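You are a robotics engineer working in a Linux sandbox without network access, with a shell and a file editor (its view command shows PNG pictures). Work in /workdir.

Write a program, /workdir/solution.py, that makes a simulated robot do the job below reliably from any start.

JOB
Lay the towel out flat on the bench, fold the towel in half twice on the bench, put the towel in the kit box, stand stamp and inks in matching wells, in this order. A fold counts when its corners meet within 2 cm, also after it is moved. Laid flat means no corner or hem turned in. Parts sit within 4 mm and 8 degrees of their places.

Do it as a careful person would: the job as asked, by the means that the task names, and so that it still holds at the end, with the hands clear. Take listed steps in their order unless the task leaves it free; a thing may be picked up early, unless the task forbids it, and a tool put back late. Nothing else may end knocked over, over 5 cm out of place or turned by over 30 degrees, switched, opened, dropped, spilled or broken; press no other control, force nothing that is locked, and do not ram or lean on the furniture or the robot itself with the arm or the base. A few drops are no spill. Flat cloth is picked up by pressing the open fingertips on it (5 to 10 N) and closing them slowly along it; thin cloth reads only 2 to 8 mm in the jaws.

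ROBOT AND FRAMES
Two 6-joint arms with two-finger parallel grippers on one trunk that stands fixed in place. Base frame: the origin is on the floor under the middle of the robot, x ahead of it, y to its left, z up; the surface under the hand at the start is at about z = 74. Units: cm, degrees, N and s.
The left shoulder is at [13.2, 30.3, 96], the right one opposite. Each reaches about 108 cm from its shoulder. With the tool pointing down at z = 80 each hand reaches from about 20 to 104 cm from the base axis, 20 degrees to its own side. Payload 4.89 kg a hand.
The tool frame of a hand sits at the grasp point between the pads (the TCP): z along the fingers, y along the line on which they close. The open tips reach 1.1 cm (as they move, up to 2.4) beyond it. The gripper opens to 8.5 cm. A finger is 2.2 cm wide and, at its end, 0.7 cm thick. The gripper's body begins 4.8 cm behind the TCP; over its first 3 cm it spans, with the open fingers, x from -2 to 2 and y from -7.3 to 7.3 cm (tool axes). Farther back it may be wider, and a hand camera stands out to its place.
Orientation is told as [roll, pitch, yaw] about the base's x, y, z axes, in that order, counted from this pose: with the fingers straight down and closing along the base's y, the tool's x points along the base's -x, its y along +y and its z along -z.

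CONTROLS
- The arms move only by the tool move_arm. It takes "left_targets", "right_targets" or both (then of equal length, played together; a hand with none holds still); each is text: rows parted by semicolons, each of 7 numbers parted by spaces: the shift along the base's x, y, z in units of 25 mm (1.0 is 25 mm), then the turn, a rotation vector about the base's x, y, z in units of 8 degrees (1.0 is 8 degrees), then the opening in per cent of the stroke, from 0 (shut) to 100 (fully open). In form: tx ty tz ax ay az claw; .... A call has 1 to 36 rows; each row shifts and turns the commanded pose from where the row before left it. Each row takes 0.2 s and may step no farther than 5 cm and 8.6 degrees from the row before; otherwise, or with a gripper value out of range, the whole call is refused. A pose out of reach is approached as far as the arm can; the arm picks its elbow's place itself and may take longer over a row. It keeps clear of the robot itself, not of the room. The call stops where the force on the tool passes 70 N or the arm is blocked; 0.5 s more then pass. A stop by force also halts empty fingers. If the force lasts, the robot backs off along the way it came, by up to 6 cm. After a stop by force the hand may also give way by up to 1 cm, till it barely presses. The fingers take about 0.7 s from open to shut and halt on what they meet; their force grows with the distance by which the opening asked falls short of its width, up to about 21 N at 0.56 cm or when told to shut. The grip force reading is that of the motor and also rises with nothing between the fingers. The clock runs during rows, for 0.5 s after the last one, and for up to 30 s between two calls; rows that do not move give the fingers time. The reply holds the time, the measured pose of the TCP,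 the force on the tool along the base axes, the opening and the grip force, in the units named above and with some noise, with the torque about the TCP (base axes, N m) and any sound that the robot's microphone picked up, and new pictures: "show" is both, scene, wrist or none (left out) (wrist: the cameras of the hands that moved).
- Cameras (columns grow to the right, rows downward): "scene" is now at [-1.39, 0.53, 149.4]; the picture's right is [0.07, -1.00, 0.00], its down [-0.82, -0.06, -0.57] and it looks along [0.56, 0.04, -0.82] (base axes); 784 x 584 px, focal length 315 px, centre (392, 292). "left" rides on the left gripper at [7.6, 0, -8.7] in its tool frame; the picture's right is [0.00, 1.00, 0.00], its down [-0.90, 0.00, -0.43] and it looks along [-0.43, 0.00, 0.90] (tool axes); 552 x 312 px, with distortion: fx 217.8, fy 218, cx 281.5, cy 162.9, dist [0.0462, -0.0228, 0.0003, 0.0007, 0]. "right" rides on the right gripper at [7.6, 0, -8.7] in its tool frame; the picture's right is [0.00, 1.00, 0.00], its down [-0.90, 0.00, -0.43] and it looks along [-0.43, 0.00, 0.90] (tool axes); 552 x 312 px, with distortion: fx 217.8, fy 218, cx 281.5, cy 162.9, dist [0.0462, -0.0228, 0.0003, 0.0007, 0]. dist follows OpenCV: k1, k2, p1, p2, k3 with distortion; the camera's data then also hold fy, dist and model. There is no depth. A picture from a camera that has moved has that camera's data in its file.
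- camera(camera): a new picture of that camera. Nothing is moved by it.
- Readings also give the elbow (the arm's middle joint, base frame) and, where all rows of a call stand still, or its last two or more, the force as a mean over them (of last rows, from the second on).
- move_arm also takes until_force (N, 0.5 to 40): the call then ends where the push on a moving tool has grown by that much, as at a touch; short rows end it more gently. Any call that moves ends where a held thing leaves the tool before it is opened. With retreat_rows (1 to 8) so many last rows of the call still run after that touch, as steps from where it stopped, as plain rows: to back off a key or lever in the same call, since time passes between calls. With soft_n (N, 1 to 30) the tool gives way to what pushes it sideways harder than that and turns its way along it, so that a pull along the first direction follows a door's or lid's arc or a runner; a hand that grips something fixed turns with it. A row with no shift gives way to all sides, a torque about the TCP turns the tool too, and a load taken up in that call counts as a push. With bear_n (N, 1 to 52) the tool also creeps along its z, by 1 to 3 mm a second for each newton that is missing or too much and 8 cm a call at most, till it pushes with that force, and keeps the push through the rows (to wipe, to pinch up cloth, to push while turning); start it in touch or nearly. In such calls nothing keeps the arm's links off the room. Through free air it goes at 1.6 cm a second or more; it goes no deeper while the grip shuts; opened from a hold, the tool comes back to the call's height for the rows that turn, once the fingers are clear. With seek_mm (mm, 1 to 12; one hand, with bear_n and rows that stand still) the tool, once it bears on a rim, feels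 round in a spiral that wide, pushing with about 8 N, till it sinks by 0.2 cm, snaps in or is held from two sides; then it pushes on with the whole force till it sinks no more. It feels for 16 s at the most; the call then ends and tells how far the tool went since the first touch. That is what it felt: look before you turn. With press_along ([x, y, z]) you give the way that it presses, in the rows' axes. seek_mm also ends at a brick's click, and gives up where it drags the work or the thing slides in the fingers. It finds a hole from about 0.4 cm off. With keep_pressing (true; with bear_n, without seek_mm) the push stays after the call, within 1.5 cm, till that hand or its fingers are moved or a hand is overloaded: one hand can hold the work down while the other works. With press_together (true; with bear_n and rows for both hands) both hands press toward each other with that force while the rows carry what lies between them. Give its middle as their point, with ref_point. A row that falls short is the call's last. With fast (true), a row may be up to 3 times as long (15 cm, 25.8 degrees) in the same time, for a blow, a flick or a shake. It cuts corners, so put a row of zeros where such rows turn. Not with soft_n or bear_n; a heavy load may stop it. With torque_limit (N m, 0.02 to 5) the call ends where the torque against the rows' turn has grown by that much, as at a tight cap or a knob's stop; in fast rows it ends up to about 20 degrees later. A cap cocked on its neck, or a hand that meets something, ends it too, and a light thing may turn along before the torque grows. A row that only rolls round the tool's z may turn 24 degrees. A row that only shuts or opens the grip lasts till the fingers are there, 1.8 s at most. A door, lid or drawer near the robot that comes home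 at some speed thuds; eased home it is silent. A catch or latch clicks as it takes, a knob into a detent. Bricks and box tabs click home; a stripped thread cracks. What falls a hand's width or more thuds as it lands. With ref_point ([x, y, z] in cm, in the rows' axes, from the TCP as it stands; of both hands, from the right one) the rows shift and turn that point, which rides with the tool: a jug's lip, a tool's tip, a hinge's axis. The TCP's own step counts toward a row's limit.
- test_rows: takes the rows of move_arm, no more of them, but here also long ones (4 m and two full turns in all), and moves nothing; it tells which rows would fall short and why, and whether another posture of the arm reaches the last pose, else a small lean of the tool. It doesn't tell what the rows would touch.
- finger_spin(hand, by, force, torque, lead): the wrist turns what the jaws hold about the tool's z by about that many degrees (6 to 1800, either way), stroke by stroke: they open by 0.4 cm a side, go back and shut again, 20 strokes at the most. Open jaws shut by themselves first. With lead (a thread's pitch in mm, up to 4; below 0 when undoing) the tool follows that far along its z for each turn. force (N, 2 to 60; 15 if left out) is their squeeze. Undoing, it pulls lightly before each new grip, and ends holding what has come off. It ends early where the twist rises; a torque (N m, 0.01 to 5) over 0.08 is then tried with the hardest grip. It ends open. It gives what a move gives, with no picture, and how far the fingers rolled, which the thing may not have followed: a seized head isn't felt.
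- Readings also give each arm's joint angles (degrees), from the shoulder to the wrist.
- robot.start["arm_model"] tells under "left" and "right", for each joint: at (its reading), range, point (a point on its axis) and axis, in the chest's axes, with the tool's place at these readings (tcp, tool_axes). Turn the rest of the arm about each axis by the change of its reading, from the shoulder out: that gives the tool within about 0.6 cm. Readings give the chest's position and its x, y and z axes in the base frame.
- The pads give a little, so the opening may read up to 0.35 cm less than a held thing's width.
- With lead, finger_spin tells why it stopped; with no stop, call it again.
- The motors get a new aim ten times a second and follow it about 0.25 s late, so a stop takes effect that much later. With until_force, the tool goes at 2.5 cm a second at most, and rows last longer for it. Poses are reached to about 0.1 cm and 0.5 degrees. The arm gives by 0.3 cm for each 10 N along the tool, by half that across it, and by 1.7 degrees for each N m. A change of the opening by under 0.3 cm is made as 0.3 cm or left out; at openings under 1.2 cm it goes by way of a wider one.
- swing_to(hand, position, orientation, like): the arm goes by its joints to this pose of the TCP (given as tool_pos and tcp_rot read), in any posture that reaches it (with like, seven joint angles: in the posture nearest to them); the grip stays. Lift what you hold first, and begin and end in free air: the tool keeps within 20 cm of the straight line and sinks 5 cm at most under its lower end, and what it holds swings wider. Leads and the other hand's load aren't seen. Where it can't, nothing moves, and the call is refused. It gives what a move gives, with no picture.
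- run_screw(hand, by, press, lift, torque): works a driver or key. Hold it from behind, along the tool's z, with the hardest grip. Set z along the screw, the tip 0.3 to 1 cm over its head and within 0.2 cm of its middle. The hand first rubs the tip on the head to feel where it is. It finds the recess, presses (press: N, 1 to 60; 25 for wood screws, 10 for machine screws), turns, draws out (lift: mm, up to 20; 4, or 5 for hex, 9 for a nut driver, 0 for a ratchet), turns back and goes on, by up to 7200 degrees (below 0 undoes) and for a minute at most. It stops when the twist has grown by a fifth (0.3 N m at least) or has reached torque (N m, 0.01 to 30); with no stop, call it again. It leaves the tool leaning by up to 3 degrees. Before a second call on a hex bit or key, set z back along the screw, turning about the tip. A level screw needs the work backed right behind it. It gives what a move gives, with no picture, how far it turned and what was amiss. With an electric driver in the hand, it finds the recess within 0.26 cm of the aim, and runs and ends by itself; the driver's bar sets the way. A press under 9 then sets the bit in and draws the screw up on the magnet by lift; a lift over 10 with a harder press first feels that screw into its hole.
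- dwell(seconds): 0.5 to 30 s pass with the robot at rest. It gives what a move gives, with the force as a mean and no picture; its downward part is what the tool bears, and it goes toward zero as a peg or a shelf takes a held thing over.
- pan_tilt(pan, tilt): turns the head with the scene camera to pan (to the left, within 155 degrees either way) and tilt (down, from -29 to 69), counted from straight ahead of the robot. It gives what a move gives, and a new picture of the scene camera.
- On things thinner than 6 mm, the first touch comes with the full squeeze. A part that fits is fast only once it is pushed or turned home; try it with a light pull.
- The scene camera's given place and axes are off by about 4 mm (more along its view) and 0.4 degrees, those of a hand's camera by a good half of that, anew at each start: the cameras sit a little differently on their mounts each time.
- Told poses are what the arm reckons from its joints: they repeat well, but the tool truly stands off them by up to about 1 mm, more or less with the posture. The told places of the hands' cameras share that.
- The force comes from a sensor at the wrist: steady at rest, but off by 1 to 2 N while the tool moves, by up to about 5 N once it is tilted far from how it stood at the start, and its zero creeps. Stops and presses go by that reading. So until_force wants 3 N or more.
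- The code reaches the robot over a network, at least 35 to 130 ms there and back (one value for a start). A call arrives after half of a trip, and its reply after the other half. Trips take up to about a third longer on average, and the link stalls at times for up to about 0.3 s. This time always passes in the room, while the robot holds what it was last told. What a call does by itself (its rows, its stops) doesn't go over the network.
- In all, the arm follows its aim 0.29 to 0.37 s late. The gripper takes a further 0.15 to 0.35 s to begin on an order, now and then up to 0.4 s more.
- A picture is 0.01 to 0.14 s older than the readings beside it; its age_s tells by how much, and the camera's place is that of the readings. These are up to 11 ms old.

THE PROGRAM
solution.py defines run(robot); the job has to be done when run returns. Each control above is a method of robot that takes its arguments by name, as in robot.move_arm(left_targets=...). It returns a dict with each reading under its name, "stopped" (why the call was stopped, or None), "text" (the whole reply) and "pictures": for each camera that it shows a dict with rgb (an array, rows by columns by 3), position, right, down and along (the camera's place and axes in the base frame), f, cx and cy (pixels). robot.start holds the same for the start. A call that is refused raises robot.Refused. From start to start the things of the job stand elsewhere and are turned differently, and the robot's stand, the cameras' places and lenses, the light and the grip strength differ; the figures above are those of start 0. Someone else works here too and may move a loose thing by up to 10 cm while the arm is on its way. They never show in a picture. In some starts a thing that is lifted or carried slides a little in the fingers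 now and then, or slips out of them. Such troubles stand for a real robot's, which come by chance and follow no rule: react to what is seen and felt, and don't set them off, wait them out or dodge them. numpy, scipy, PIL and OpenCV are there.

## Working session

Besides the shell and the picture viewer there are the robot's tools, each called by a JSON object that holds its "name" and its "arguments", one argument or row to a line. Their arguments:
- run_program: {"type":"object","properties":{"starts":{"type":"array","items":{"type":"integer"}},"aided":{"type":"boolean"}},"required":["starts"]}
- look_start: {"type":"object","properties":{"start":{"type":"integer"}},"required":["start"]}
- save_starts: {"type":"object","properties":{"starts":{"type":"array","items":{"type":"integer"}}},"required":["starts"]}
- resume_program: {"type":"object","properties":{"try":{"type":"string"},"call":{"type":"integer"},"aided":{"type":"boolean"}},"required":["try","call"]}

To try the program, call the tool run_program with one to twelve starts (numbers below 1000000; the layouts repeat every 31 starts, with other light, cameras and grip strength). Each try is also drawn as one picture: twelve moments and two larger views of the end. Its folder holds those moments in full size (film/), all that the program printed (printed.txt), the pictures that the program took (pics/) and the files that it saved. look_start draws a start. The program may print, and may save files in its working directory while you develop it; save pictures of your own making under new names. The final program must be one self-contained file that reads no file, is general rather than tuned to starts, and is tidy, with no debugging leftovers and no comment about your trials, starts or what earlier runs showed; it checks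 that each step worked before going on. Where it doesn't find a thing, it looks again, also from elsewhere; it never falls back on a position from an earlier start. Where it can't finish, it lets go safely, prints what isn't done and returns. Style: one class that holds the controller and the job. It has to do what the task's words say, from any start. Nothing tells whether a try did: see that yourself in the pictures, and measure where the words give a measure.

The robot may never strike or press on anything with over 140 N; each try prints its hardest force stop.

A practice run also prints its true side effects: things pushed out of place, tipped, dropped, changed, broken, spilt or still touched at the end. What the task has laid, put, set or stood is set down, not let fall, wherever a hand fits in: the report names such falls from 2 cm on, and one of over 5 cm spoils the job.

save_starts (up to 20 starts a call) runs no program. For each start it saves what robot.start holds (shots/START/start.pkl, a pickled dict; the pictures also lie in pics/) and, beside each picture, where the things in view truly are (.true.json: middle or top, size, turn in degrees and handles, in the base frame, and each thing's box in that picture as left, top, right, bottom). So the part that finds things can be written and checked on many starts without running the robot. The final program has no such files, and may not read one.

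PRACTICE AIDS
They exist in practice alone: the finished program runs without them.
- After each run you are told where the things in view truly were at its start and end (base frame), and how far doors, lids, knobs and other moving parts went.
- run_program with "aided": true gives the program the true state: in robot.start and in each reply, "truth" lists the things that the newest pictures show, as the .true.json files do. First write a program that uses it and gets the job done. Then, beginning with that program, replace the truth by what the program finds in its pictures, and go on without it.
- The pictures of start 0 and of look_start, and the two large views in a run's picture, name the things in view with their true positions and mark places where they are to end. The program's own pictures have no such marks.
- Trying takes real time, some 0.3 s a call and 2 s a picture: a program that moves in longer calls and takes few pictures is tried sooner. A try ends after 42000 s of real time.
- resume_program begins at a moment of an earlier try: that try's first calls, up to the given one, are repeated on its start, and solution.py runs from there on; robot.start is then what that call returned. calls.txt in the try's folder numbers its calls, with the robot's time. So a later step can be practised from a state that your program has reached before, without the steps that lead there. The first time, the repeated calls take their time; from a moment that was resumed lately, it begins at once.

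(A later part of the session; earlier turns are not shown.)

```bash
cd /workdir && cat dev/vis.py | head -40; grep -E '^3[0-5] ' runs/024_start12/log.txt | cut -c1-100; python3 - <<'E'
import pickle,numpy as np
c=pickle.load(open('runs/017_start12/ctx123.pkl','rb')) if False else pickle.load(open(sorted(__import__('glob').glob('runs/017_start12/ctx*'))[-1],'rb'))
b=c['bench']; print(b.inside[:20:3,300],b.inside[:20:3,200])
E
```

```text
import json,cv2,numpy as np,glob,os,pickle
from mont import mont
def load(f):
    f=f[:-4] if f.endswith('.png') else f
    d=json.load(open(f+'.json'))
    for k in('position','right','down','along','dist'):
        if k in d: d[k]=np.array(d[k],float)
    d['rgb']=cv2.imread(f+'.png')[:,:,::-1].copy()
    return d
def project(pic,P):
    Q=np.asarray(P,float)-pic['position']
    z=Q@pic['along']; z=np.where(z>1e-3,z,np.nan)
    x=Q@pic['right']/z; y=Q@pic['down']/z
    if 'dist' in pic:
        k1,k2,p1,p2,k3=pic['dist']; r=x*x+y*y
        r=np.where(r<2.9,r,np.nan)
        g=1+k1*r+k2*r*r+k3*r**3
        x,y=x*g+2*p1*x*y+p2*(r+2*x*x),y*g+p1*(r+2*y*y)+2*p2*x*y
    return np.stack([pic['cx']+pic['f']*x,pic['cy']+pic.get('fy',pic['f'])*y],-1)
def top(pic,x0,x1,y0,y1,z=74.2,res=0.1):
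    xs=np.arange(x1,x0,-res); ys=np.arange(y1,y0,-res)
    X,Y=np.meshgrid(xs,ys,indexing='ij')
    uv=np.nan_to_num(project(pic,np.stack([X,Y,np.full_like(X,z)],-1)),nan=-99).astype(np.float32)
    return cv2.remap(pic['rgb'],uv[...,0],uv[...,1],cv2.INTER_CUBIC)
def shot(s):
    d=pickle.load(open(f'/workdir/shots/{s}/start.pkl','rb')); T={}
    for c in ['scene','left','right']:
        for t in json.load(open(f'/workdir/shots/{s}/pics/000_{c}.true.json'))['things']:
            T[t['name']+('_top' if 'top' in t else '')]=t
    return d,T
def replay(run):
    """-> list of (n, camera, job, picture, truth)"""
    import core
    from types import SimpleNamespace
    recs=[]
    with open(run+'/states.pkl','rb') as f:
        while True:
            try: recs.append(pickle.load(f))
            except EOFError: break
    files=[f for f in sorted(glob.glob(run+'/pics/*.png')) if not os.path.basename(f).startswith('000')]
30 t344 r157 touch_down  l[70.1,10.0,73.3,89.7,0.3,0.1] F[-0.4,-0.3,1.9] w8.05 stopped in row 12 (le
31 t352 r192   l[50.2,43.1,73.1,89.8,0.5,-0.1] F[1.5,-1.4,4.9] w8.13 
32 t354 r200   l[38.9,43.0,73.2,89.8,-0.1,0.0] F[1.9,0.2,5.6] w8.13 
33 t355 r203 lift  l[38.8,43.0,82.0,89.8,-0.4,0.0] F[-0.2,-0.2,-0.4] w8.05 
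34 t361 r207 find_towel/look_at/travel  l[39.1,51.3,114.4,-90.1,0.1,-0.2] F[0.2,-0.7,-0.1] w8.53 
35 t361 r207 find_towel/look_at left 
[-3.25 -1.75 -0.25  1.25  2.75  4.25  5.75] [-3.25 -1.75 -0.25  1.25  2.75  4.25  5.75]
```

```bash
cd /workdir && cat > dev/sil.py <<'E'
# sil.py run ctxrun picfile x y : silhouette debugging
import sys; sys.path.insert(0,'dev')
from off import *; from vis import load; from t5 import recs; import glob
def setup(run,ctxrun,f):
    raw=load(f); cam=f[:-4].split('_')[-1]; j=job(0); vars(j).update(pickle.load(open(sorted(glob.glob(f'runs/{ctxrun}/ctx*'))[-1],'rb')))
    def err(r):
        j.state.update(r[2]); p=j.pose(cam); return np.linalg.norm(p[:3]+j.turn_of(p).apply([-7.6,0,11.1])-raw['position'])
    r=min((r for r in recs('runs/'+run) if r[1]=='camera'),key=err); j.state.update(r[2]); j.truth=r[3]
    return j,j.prepared(cam,raw)
if __name__=='__main__':
    j,p=setup(*sys.argv[1:4]); L=j.cloth_layers(p); s=j.silhouette([p],np.array(sys.argv[4:6],float),55,.15)
    im=np.uint8(np.clip(p.rgb,0,255))[...,::-1].copy()
    for q in j.project(p,np.c_[s.outline,np.full(len(s.outline),74.25)])[::3]: cv2.circle(im,tuple(np.int32(q)),0,(0,0,255))
    cv2.imwrite('tmp/a.png',np.hstack([im,np.uint8(L.rgb*[200,200,0])]))
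E
rm -f tmp/a.png; python3 dev/sil.py 024_start12 017_start12 $(ls runs/024_start12/pics/*left.png | tail -1) 39 43
```

```text
(no output)
```

View /workdir/tmp/a.png

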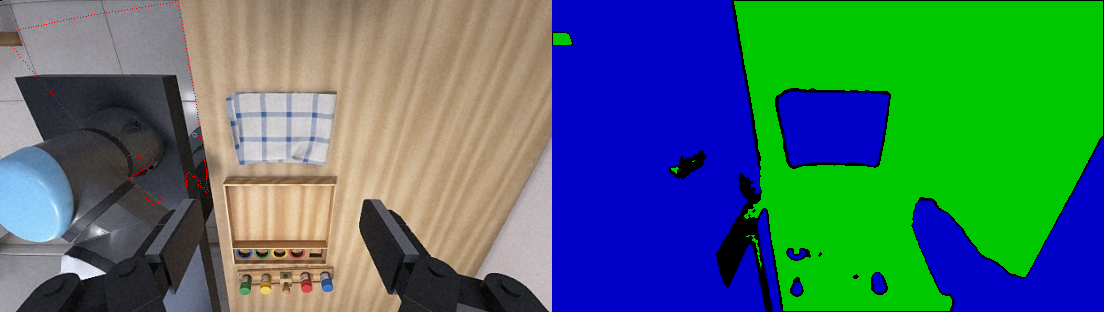

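```bash
cd /workdir && python3 - <<'E'
import sys; sys.path.insert(0,'dev')
from ed import *
sub('30_survey.py','inside = np.full(wooden.shape, np.inf)','inside = points[..., 0] - ROOM[0] - 5')
sub('dev/harness.py','j.bench.inside=np.float32(j.bench.inside)','j.bench.inside=np.minimum(np.float32(j.bench.inside),j.bench.grid.points[...,0]-20)')
sub('10_arm.py','''                               inboard=arm.offset * normal,
''','''                               inboard=arm.offset * normal,
                               cramped=span < 25 or (wrist - arm.base) @ ahead < 15,
''')
sub('10_arm.py','''    def leaned(self''','''    def comfortable(self, hand, pose, spare=1.2):
        """Whether the arm takes a pose neither stretched nor folded up nor wound to its end."""
        joints = self.posture(hand, pose)
        return joints.spare >= spare and abs(joints.twist) < WRIST_RANGE and not joints.cramped

    def leaned(self''')
sub('10_arm.py','<= MAX_LEAN and self.reachable(hand, pose)','<= MAX_LEAN and self.comfortable(hand, pose, 0.7)')
sub('20_see.py','''                joints = self.posture(hand, pose)
                if joints.spare > 1.5 and abs(joints.twist) < WRIST_RANGE:
''','''                if self.comfortable(hand, pose):
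''')
sub('40_towel_see.py','"left" if spans["left"] < max(','"left" if 30 < spans["left"] < max(')
sub('50_towel_hold.py','''                joints = self.posture(hand, self.shifted(pose, z=BENCH_Z + 2))
                if (joints.spare > 1.2 and abs(joints.twist) < WRIST_RANGE
                        and self.headroom(pose, opening) > 0.5):
                    yield self.unwound(hand, pose)
                lean += 10 if joints.spare > 1.2 or not lean else 2
''','''                easy = self.comfortable(hand, self.shifted(pose, z=BENCH_Z + 2))
                if easy and self.headroom(pose, opening) > 0.5:
                    yield self.unwound(hand, pose)
                lean += 10 if easy or not lean else 2
''')
sub('50_towel_hold.py','''            if min(self.headroom(pose, 1.6), self.headroom(self.shifted(pose, 2 * out), 1.6)) > 0.7:
''','''            if (not self.posture(hand, pose).cramped
                    and min(self.headroom(self.shifted(pose, by), 1.6) for by in (0, 2 * out)) > 0.7):
''')
sub('dev/w9.py',"74+L/2-bite,pose","74+L/2-bite+1.2,pose")
sub('dev/w9.py',"(5+bite)*out,74+5,","(5+bite)*out,74+6.2,")
E
dev/build.sh dev/harness.py dev/saved.py dev/w9.py dev/x.py
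```

```text
(no output)
```

{"name": "resume_program", "arguments": {
  "try": "017_start12",
  "call": 125,
  "aided": true
}}

```text
start 12: the program ran to its end; ended at 399 s after 49 calls; force stops 0; side effects: none; picture: runs/025_start12/film.png
truly, at the start (base frame, cm): towel middle [57.1, 67.9, 76.3], its own corners [[51.2, 80.2, 74.1], [62.8, 69.7, 74.1], [49.2, 58.2, 74.5], [58.3, 79.4, 75.4]], 19% lying open; bench top [62.3, 10.5, 74.0], turned -90.0 degrees; kit box top [38.8, 18.8, 74.5], turned -90.0 degrees; dot stamp middle [40.7, -8.0, 77.6], turned -177.0 degrees; red ink pot middle [47.3, -7.6, 76.9], turned -87.0 degrees; yellow ink pot middle [34.1, -8.3, 76.9], turned -87.0 degrees; green ink pot middle [27.5, -8.6, 76.9], turned -87.0 degrees; blue ink pot middle [53.9, -7.3, 76.9], turned -87.0 degrees; kit box middle [38.8, 15.5, 75.8], turned -90.0 degrees; ink tray middle [40.7, -8.0, 74.5], turned -87.0 degrees
truly, at the end (base frame, cm): towel middle [35.8, 26.7, 76.0], its own corners [[26.2, 25.7, 74.6], [28.5, 44.4, 75.8], [28.6, 47.0, 75.7], [28.7, 26.0, 75.0]], 27% lying open; bench top [62.3, 10.5, 74.0], turned -90.0 degrees; kit box top [38.8, 18.8, 74.5], turned -90.0 degrees; dot stamp middle [40.7, -8.0, 77.6], turned -177.0 degrees; red ink pot middle [47.3, -7.6, 76.9], turned -87.0 degrees; yellow ink pot middle [34.1, -8.3, 76.9], turned -87.0 degrees; green ink pot middle [27.5, -8.6, 76.9], turned -87.0 degrees; blue ink pot middle [53.9, -7.3, 76.9], turned -87.0 degrees
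```

```bash
cd /workdir && dev/last.sh 2 3
```

```text
w 0.76
ironed 21 03/12 2.1 0.7 01/23 2.1 1.4 02/13 1.7 1.0 [[1.2,-1.1,0.3],[0.1,0.7,0.2],[0.0,0.0,0.0],[0.5,0.7,1.1]] top 3.5
turned 27 03/12 2.0 0.9 01/23 2.2 1.5 02/13 1.5 1.2 [[-1.0,-0.8,0.8],[0.8,0.4,0.2],[0.0,0.0,0.0],[0.8,0.0,1.3]] top 3.4
moved 35 03/12 2.1 1.0 01/23 2.3 1.5 02/13 1.5 1.2 [[-1.0,-0.9,0.7],[0.9,0.3,0.2],[0.0,0.0,0.0],[0.8,-0.1,1.3]] top 3.4
X [39.2 42.9] -89.87780915263211 24.298978749768384 17.39473505216728
w 0.27
pinched 40 03/12 2.0 0.9 01/23 2.2 1.5 02/13 1.6 1.2 [[-1.0,-0.9,0.8],[0.8,0.3,0.2],[0.0,0.0,0.0],[0.8,-0.1,1.3]] top 3.6
down 41 03/12 2.5 2.7 01/23 18.8 21.1 02/13 21.4 18.4 [[0.0,0.0,0.5],[2.1,18.6,1.7],[2.2,21.3,1.7],[2.5,0.2,0.9]] top 5.4
boxed 49 03/12 2.5 2.6 01/23 18.9 21.0 02/13 21.5 18.4 [[0.0,0.0,0.5],[2.3,18.7,1.7],[2.4,21.3,1.6],[2.5,0.3,0.9]] top 5.4
```

View /workdir/tmp/a.png

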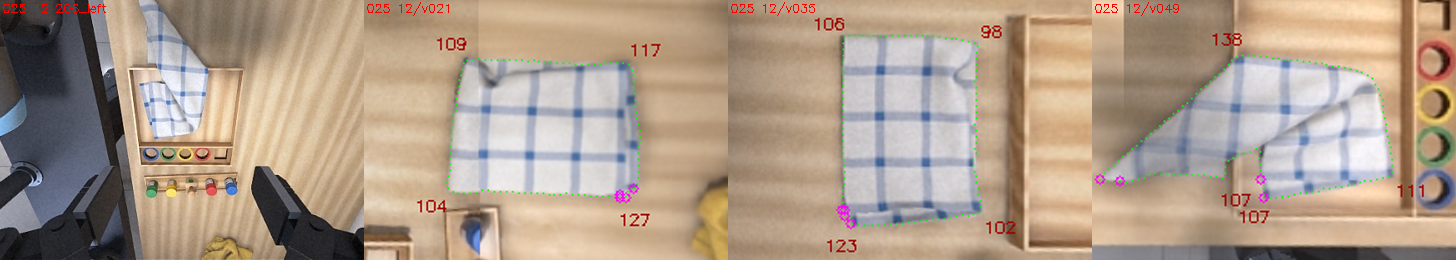

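```bash
cd /workdir && cat >> dev/w9.py <<'E'
def edge_pinch(j,hand,a,out,bite,t,force=8,most=16):
    op=bite+.8; base=j.stance(hand,a-(bite-.8)/2*out,out,op)
    ws=np.pad(np.linspace(op,0,11),(3,3),'edge'); roll=np.minimum(np.degrees(t/(ws+.7)),most)
    P=np.array([base+[*((w-op)/2+.01*(-1)**i)*out,0,0,*(-r*out)] for i,(w,r) in enumerate(zip(ws,roll))])
    j.touch_down({hand:P[0]},{hand:op}); rows=j.rows_along(hand,P); rows[:,6]=100*ws[1:]/STROKE; j.opening[hand]=0.0
    j.send({hand:rows},bear_n=force); j.lift([hand],1.5,step=1.0); log('>> w',j.width(hand)); return base
def end_fold(j,shape,bite,hand,inset,end='left',aside=0.5,up=1.4):
    C=j.corners_of(shape); a,b=[(1-aside)*C['near'][e].point+aside*C['far'][e].point for e in(end,OTHER[end])]; out=j.unit(a-b); L=j.gap(a,b)
    pose=edge_pinch(j,hand,a,out,bite,0.35)
    last=j.laying_pose(hand,b+inset*out,75.8,pose[3],-out)
    j.carry({hand:[j.at((a+b)/2,74+L/2-bite+up,pose[3])]},step=2,ease=3,show='both')
    j.carry({hand:[j.at(b+(3+bite)*out,74+6.5,pose[3],last[4:6]/2),last]},step=1.5,ease=3,show='both')
    j.release({hand:-out})
E
cat > dev/x.py <<'E'
@resumed
def run(j):
    shape=j.find_towel(); C=j.corners_of(shape); end_fold(j,shape,3.2,'right',3.0); G(j,'fold2')
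    iron_along(j,'right',C['near']['right'].point+2.5*j.site.ahead,-j.site.left); shape=j.find_towel(); gaps(j,'ironed')
    m,u,L,W=rect(j,shape); u*=np.sign(u[1]); a=180-j.heading(u); j.park('left'); h='right'; goal=j.box.bay+[31,0]
    j.travel({h:j.at(m,86,0)}); shove(j,h,m,u,[(m+[5,0],0),(goal,a)]); j.towel_near=goal; j.park(h)
    shape=j.find_towel(); gaps(j,'moved'); j.park('left'); m,u,L,W=rect(j,shape); o=-u*np.sign(u[0]); bite=3.5
    pose=edge_pinch(j,h,m+L/2*o,o,bite,.7); G(j,'pinched'); p=j.pose(h); e=j.box.bay+(L/2-bite+.5)*o
    j.carry({h:[j.at(p[:2]+1*o,81,p[3],-25*o),j.at(e-3*o,80,p[3],-25*o),j.at(e,76,p[3],-25*o)]},step=1.2,ease=3,show='both'); gaps(j,'down')
    j.release({h:o}); j.towel_near=j.box.bay; j.park('right'); j.find_towel(); gaps(j,'boxed')
E
dev/build.sh dev/harness.py dev/saved.py dev/w9.py dev/x.py
```

```text
(no output)
```

{"name": "resume_program", "arguments": {
  "try": "017_start12",
  "call": 125,
  "aided": true
}}

```text
start 12: the program ran to its end; ended at 349 s after 32 calls; force stops 0; side effects: none; picture: runs/026_start12/film.png
truly, at the start (base frame, cm): towel middle [57.1, 67.9, 76.3], its own corners [[51.2, 80.2, 74.1], [62.8, 69.7, 74.1], [49.2, 58.2, 74.5], [58.3, 79.4, 75.4]], 19% lying open; bench top [62.3, 10.5, 74.0], turned -90.0 degrees; kit box top [38.8, 18.8, 74.5], turned -90.0 degrees; dot stamp middle [40.7, -8.0, 77.6], turned -177.0 degrees; red ink pot middle [47.3, -7.6, 76.9], turned -87.0 degrees; yellow ink pot middle [34.1, -8.3, 76.9], turned -87.0 degrees; green ink pot middle [27.5, -8.6, 76.9], turned -87.0 degrees; blue ink pot middle [53.9, -7.3, 76.9], turned -87.0 degrees; kit box middle [38.8, 15.5, 75.8], turned -90.0 degrees; ink tray middle [40.7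, -8.0, 74.5], turned -87.0 degrees
truly, at the end (base frame, cm): towel middle [69.0, 17.7, 74.5], its own corners [[82.7, 10.6, 75.0], [81.4, 9.6, 74.3], [82.2, 9.6, 74.1], [59.1, 21.3, 74.4]], 28% lying open; bench top [62.3, 10.5, 74.0], turned -90.0 degrees; kit box top [38.8, 18.8, 74.5], turned -90.0 degrees; dot stamp middle [40.7, -8.0, 77.6], turned -177.0 degrees; red ink pot middle [47.3, -7.6, 76.9], turned -87.0 degrees; yellow ink pot middle [34.1, -8.3, 76.9], turned -87.0 degrees; green ink pot middle [27.5, -8.6, 76.9], turned -87.0 degrees; blue ink pot middle [53.9, -7.3, 76.9], turned -87.0 degrees; yellow t-shirt middle [57.0, -47.5, 76.2], its own corners (two of the hem, then the upper outer ends) [[51.9, -49.8, 74.3], [57.4, -46.9, 74.2], [60.2, -53.7, 74.1], [52.6, -36.0, 74.1]], the middle of its top edge [61.5, -44.0, 74.2], 22% lying open; ink tray middle [40.7, -8.0, 74.5], turned -87.0 degrees
EXC    ~~~~^~~~~~~~~~~~~~~~~~~~~~~~~~~~~~~~~~~~~~~~~~~~
TypeError: unsupported operand type(s) for +: 'NoneType' and 'list'
```

```bash
cd /workdir && dev/last.sh 3 2
```

```text
w 0.24
fold2 14 03/12 25.8 0.9 01/23 1.7 25.9 02/13 1.4 25.1 [[1.0,-0.4,0.9],[0.0,0.9,0.3],[0.0,0.0,0.0],[12.1,22.9,0.3]] top 3.2
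ironed 22 03/12 26.0 0.8 01/23 1.7 26.0 02/13 1.4 25.3 [[1.0,-0.5,0.8],[0.0,0.8,0.2],[0.0,0.0,0.0],[11.8,23.2,0.3]] top 3.2
moved 31 03/12 25.9 0.8 01/23 1.8 25.9 02/13 1.4 25.2 [[0.5,1.0,0.9],[-0.8,-0.0,0.2],[0.0,0.0,0.0],[-23.1,11.7,0.3]] top 2.9
eError: unsupported operand type(s) for +: 'NoneType' and 'list'
```

View /workdir/tmp/a.png

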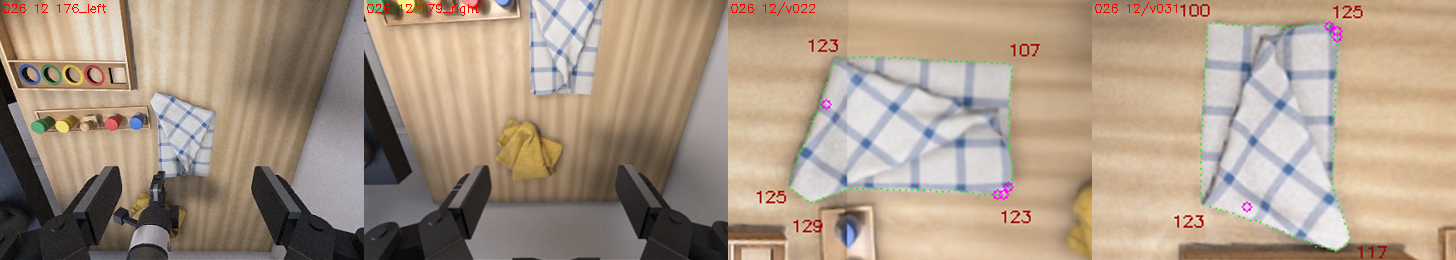

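```bash
cd /workdir && sed -i "s/end_fold(j,shape,3.2,'right',3.0)/end_fold(j,shape,4.5,'right',4.4)/; s/bay+\[31,0\]/bay+[33.5,0]/; s/bite=3.5/bite=4.2/" dev/x.py && dev/build.sh dev/harness.py dev/saved.py dev/w9.py dev/x.py
```

```text
(no output)
```

{"name": "resume_program", "arguments": {
  "try": "017_start12",
  "call": 125,
  "aided": true
}}

```text
start 12: the program ran to its end; ended at 379 s after 44 calls; force stops 0; side effects: none; picture: runs/027_start12/film.png
truly, at the start (base frame, cm): towel middle [57.1, 67.9, 76.3], its own corners [[51.2, 80.2, 74.1], [62.8, 69.7, 74.1], [49.2, 58.2, 74.5], [58.3, 79.4, 75.4]], 19% lying open; bench top [62.3, 10.5, 74.0], turned -90.0 degrees; kit box top [38.8, 18.8, 74.5], turned -90.0 degrees; dot stamp middle [40.7, -8.0, 77.6], turned -177.0 degrees; red ink pot middle [47.3, -7.6, 76.9], turned -87.0 degrees; yellow ink pot middle [34.1, -8.3, 76.9], turned -87.0 degrees; green ink pot middle [27.5, -8.6, 76.9], turned -87.0 degrees; blue ink pot middle [53.9, -7.3, 76.9], turned -87.0 degrees; kit box middle [38.8, 15.5, 75.8], turned -90.0 degrees; ink tray middle [40.7, -8.0, 74.5], turned -87.0 degrees
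truly, at the end (base frame, cm): towel middle [39.7, 18.3, 74.9], its own corners [[51.5, 11.1, 75.3], [50.4, 9.7, 74.7], [52.1, 10.1, 74.7], [49.9, 10.3, 75.7]], 26% lying open; bench top [62.3, 10.5, 74.0], turned -90.0 degrees; kit box top [38.8, 18.8, 74.5], turned -90.0 degrees; dot stamp middle [40.7, -8.0, 77.6], turned -177.0 degrees; red ink pot middle [47.3, -7.6, 76.9], turned -87.0 degrees; yellow ink pot middle [34.1, -8.3, 76.9], turned -87.0 degrees; green ink pot middle [27.5, -8.6, 76.9], turned -87.0 degrees; blue ink pot middle [53.9, -7.3, 76.9], turned -87.0 degrees; yellow t-shirt middle [57.0, -47.5, 76.2], its own corners (two of the hem, then the upper outer ends) [[51.9, -49.8, 74.3], [57.4, -46.9, 74.2], [60.2, -53.7, 74.1], [52.6, -36.0, 74.1]], the middle of its top edge [61.5, -44.0, 74.2], 22% lying open; ink tray middle [40.7, -8.0, 74.5], turned -87.0 degrees; kit box middle [38.8, 15.5, 75.8], turned -90.0 degrees
```

```bash
cd /workdir && dev/last.sh 3 2
```

```text
w 0.89
fold2 14 03/12 3.0 0.8 01/23 3.1 2.2 02/13 2.7 1.7 [[2.3,-1.2,0.6],[0.0,0.8,0.2],[0.0,0.0,0.0],[0.9,1.3,1.6]] top 3.1
ironed 22 03/12 1.4 0.7 01/23 2.8 1.8 02/13 2.3 2.2 [[0.0,0.0,0.0],[-1.6,2.3,0.2],[-1.6,1.6,0.0],[-0.8,0.4,1.1]] top 2.4
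moved 31 03/12 1.3 0.8 01/23 2.9 1.8 02/13 2.3 2.3 [[0.0,0.0,0.0],[-2.4,-1.6,0.2],[-1.6,-1.6,0.0],[-0.4,-0.8,1.0]] top 2.4
w 0.35
pinched 37 03/12 1.6 0.7 01/23 2.7 1.5 02/13 2.2 1.8 [[1.6,1.5,0.1],[-0.7,-0.0,0.2],[0.0,0.0,0.0],[0.7,0.7,1.1]] top 4.0
down 39 03/12 1.7 1.6 01/23 1.8 2.3 02/13 1.3 1.3 [[1.0,1.4,1.2],[0.0,0.0,0.6],[1.6,0.4,0.6],[-0.5,0.6,1.6]] top 4.4
boxed 44 03/12 1.8 1.7 01/23 1.9 2.4 02/13 1.3 1.3 [[1.1,1.4,1.2],[0.0,0.0,0.6],[1.7,0.4,0.6],[-0.5,0.6,1.6]] top 2.8
```

View /workdir/tmp/a.png

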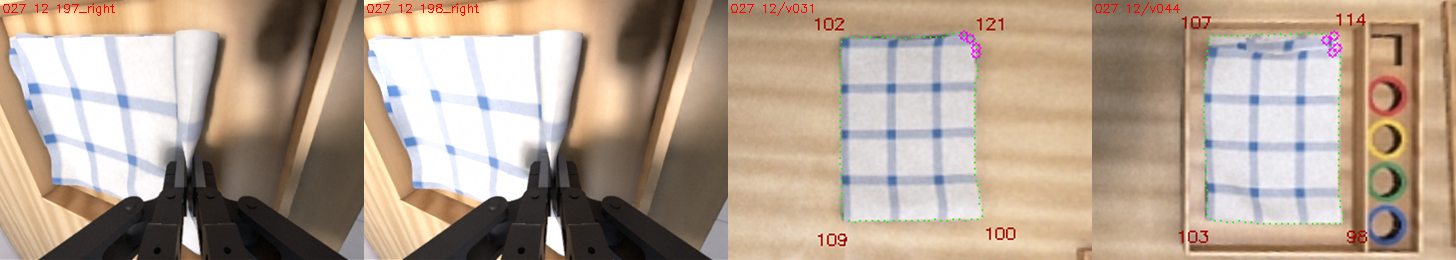

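```bash
cd /workdir && cat > tmp/g.py <<'E'
import sys,re,glob; sys.path.insert(0,'dev')
from off import *; from t5 import recs
j=job(0)
for run in sorted(glob.glob('runs/01[57]_*')):
    L=open(run+'/log.txt').read(); R={r[0]:r for r in recs(run)}
    m=re.findall(r'^(\d+) t\d+ r\d+ fold_lengthwise/carry',L,re.M)
    if not m: continue
    n=int(m[-1]); j.state.update(R[n][2]); P={h:j.pose(h) for h in HANDS}; w=[j.width(h) for h in HANDS]; F=j.state['left_force'][1]
    K=lambda n:np.array(R[min(n,max(R))][3]['towel']['own_corners']); k0=K(int(m[0])-1); near=np.argsort(k0[:,0])[:2]; near=near[np.argsort(-k0[near,1])]
    u=j.unit((k0[near[0]]-k0[near[1]])[:2]); A=np.array([[u[1],-u[0],0],[*u,0],[0,0,1]])
    it=re.findall(r'^>> iron done (\d+)',L,re.M); ni=next((int(x) for x in it if int(x)>n),n+2)
    f=lambda v:str(np.round(v,1).tolist()).replace(' ','')
    print(run[5:],3-near,w,F,'hands',*[f(A@(P[h][:3]-k0[i])) for h,i in zip(HANDS,near)],'tips',*[f(A@(K(n)[3-i]-k0[i])) for i in near],'ironed',*[f(A@(K(ni)[3-i]-K(ni)[i])) for i in near])
E
python3 tmp/g.py
```

```text
015_start0 [2 3] [0.23, 0.23] -1.4 hands [0.7,-1.2,-0.1] [1.6,1.8,0.6] tips [1.7,0.6,0.8] [2.1,1.2,0.6] ironed [1.3,0.9,0.6] [1.3,1.7,0.5]
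015_start1 [2 3] [0.19, 0.27] 0.2 hands [1.3,-1.6,0.2] [1.4,1.5,0.9] tips [0.7,-1.4,1.1] [0.9,1.9,1.2] ironed [-0.2,-0.5,-0.1] [1.4,1.7,1.5]
015_start11 [2 3] [0.19, 0.23] 2.3 hands [0.6,-1.4,1.1] [1.4,3.9,0.9] tips [1.0,-1.0,1.0] [1.4,4.0,0.9] ironed [1.2,-0.3,1.6] [1.7,2.9,1.3]
015_start15 [0 1] [0.11, 0.22] -0.4 hands [0.4,-1.2,0.2] [1.2,1.1,0.2] tips [0.4,-1.0,0.3] [1.5,0.2,0.9] ironed [-0.8,-0.3,-0.1] [3.6,-0.2,0.3]
017_start1 [1 0] [0.19, 0.15] 0.1 hands [1.1,-0.6,0.4] [1.7,1.9,1.1] tips [1.0,-0.8,0.5] [0.8,1.9,2.0] ironed [0.6,-0.1,0.6] [0.1,0.2,0.9]
017_start11 [0 1] [0.19, 0.23] 0.9 hands [1.6,-3.2,1.1] [1.2,-0.1,1.1] tips [0.6,-3.6,1.7] [1.6,-0.6,1.2] ironed [-1.9,-1.7,1.5] [1.0,0.1,1.0]
017_start12 [0 1] [0.16, 0.11] -1.3 hands [1.5,-1.2,1.1] [1.2,1.0,1.1] tips [1.3,-0.6,1.9] [0.9,1.0,1.6] ironed [0.7,0.7,0.2] [-0.0,0.9,0.4]
017_start18 [0 1] [0.22, 0.22] -1.8 hands [0.3,-1.8,-1.0] [0.8,0.8,0.4] tips [-0.0,-1.5,-0.4] [0.5,0.2,1.5] ironed [0.3,0.4,0.0] [-0.2,0.9,-0.2]
017_start25 [2 3] [0.17, 0.24] -7.1 hands [0.2,-0.1,0.5] [-0.0,2.2,1.1] tips [-0.3,-0.6,0.6] [0.8,1.5,1.0] ironed [-0.6,-0.3,0.9] [1.5,1.8,1.3]
017_start29 [2 3] [0.21, 0.29] -2.1 hands [0.9,-1.9,0.3] [1.9,1.8,-0.1] tips [-0.0,-1.9,1.4] [0.8,1.1,1.6] ironed [-1.1,-0.0,0.3] [0.2,0.5,-0.1]
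017_start7 [0 1] [0.12, 0.27] -0.3 hands [0.2,-0.7,1.1] [1.2,-0.1,-0.1] tips [0.2,-0.5,1.2] [0.5,-0.2,0.9] ironed [-0.4,-0.4,0.1] [1.7,-0.6,-0.5]
```

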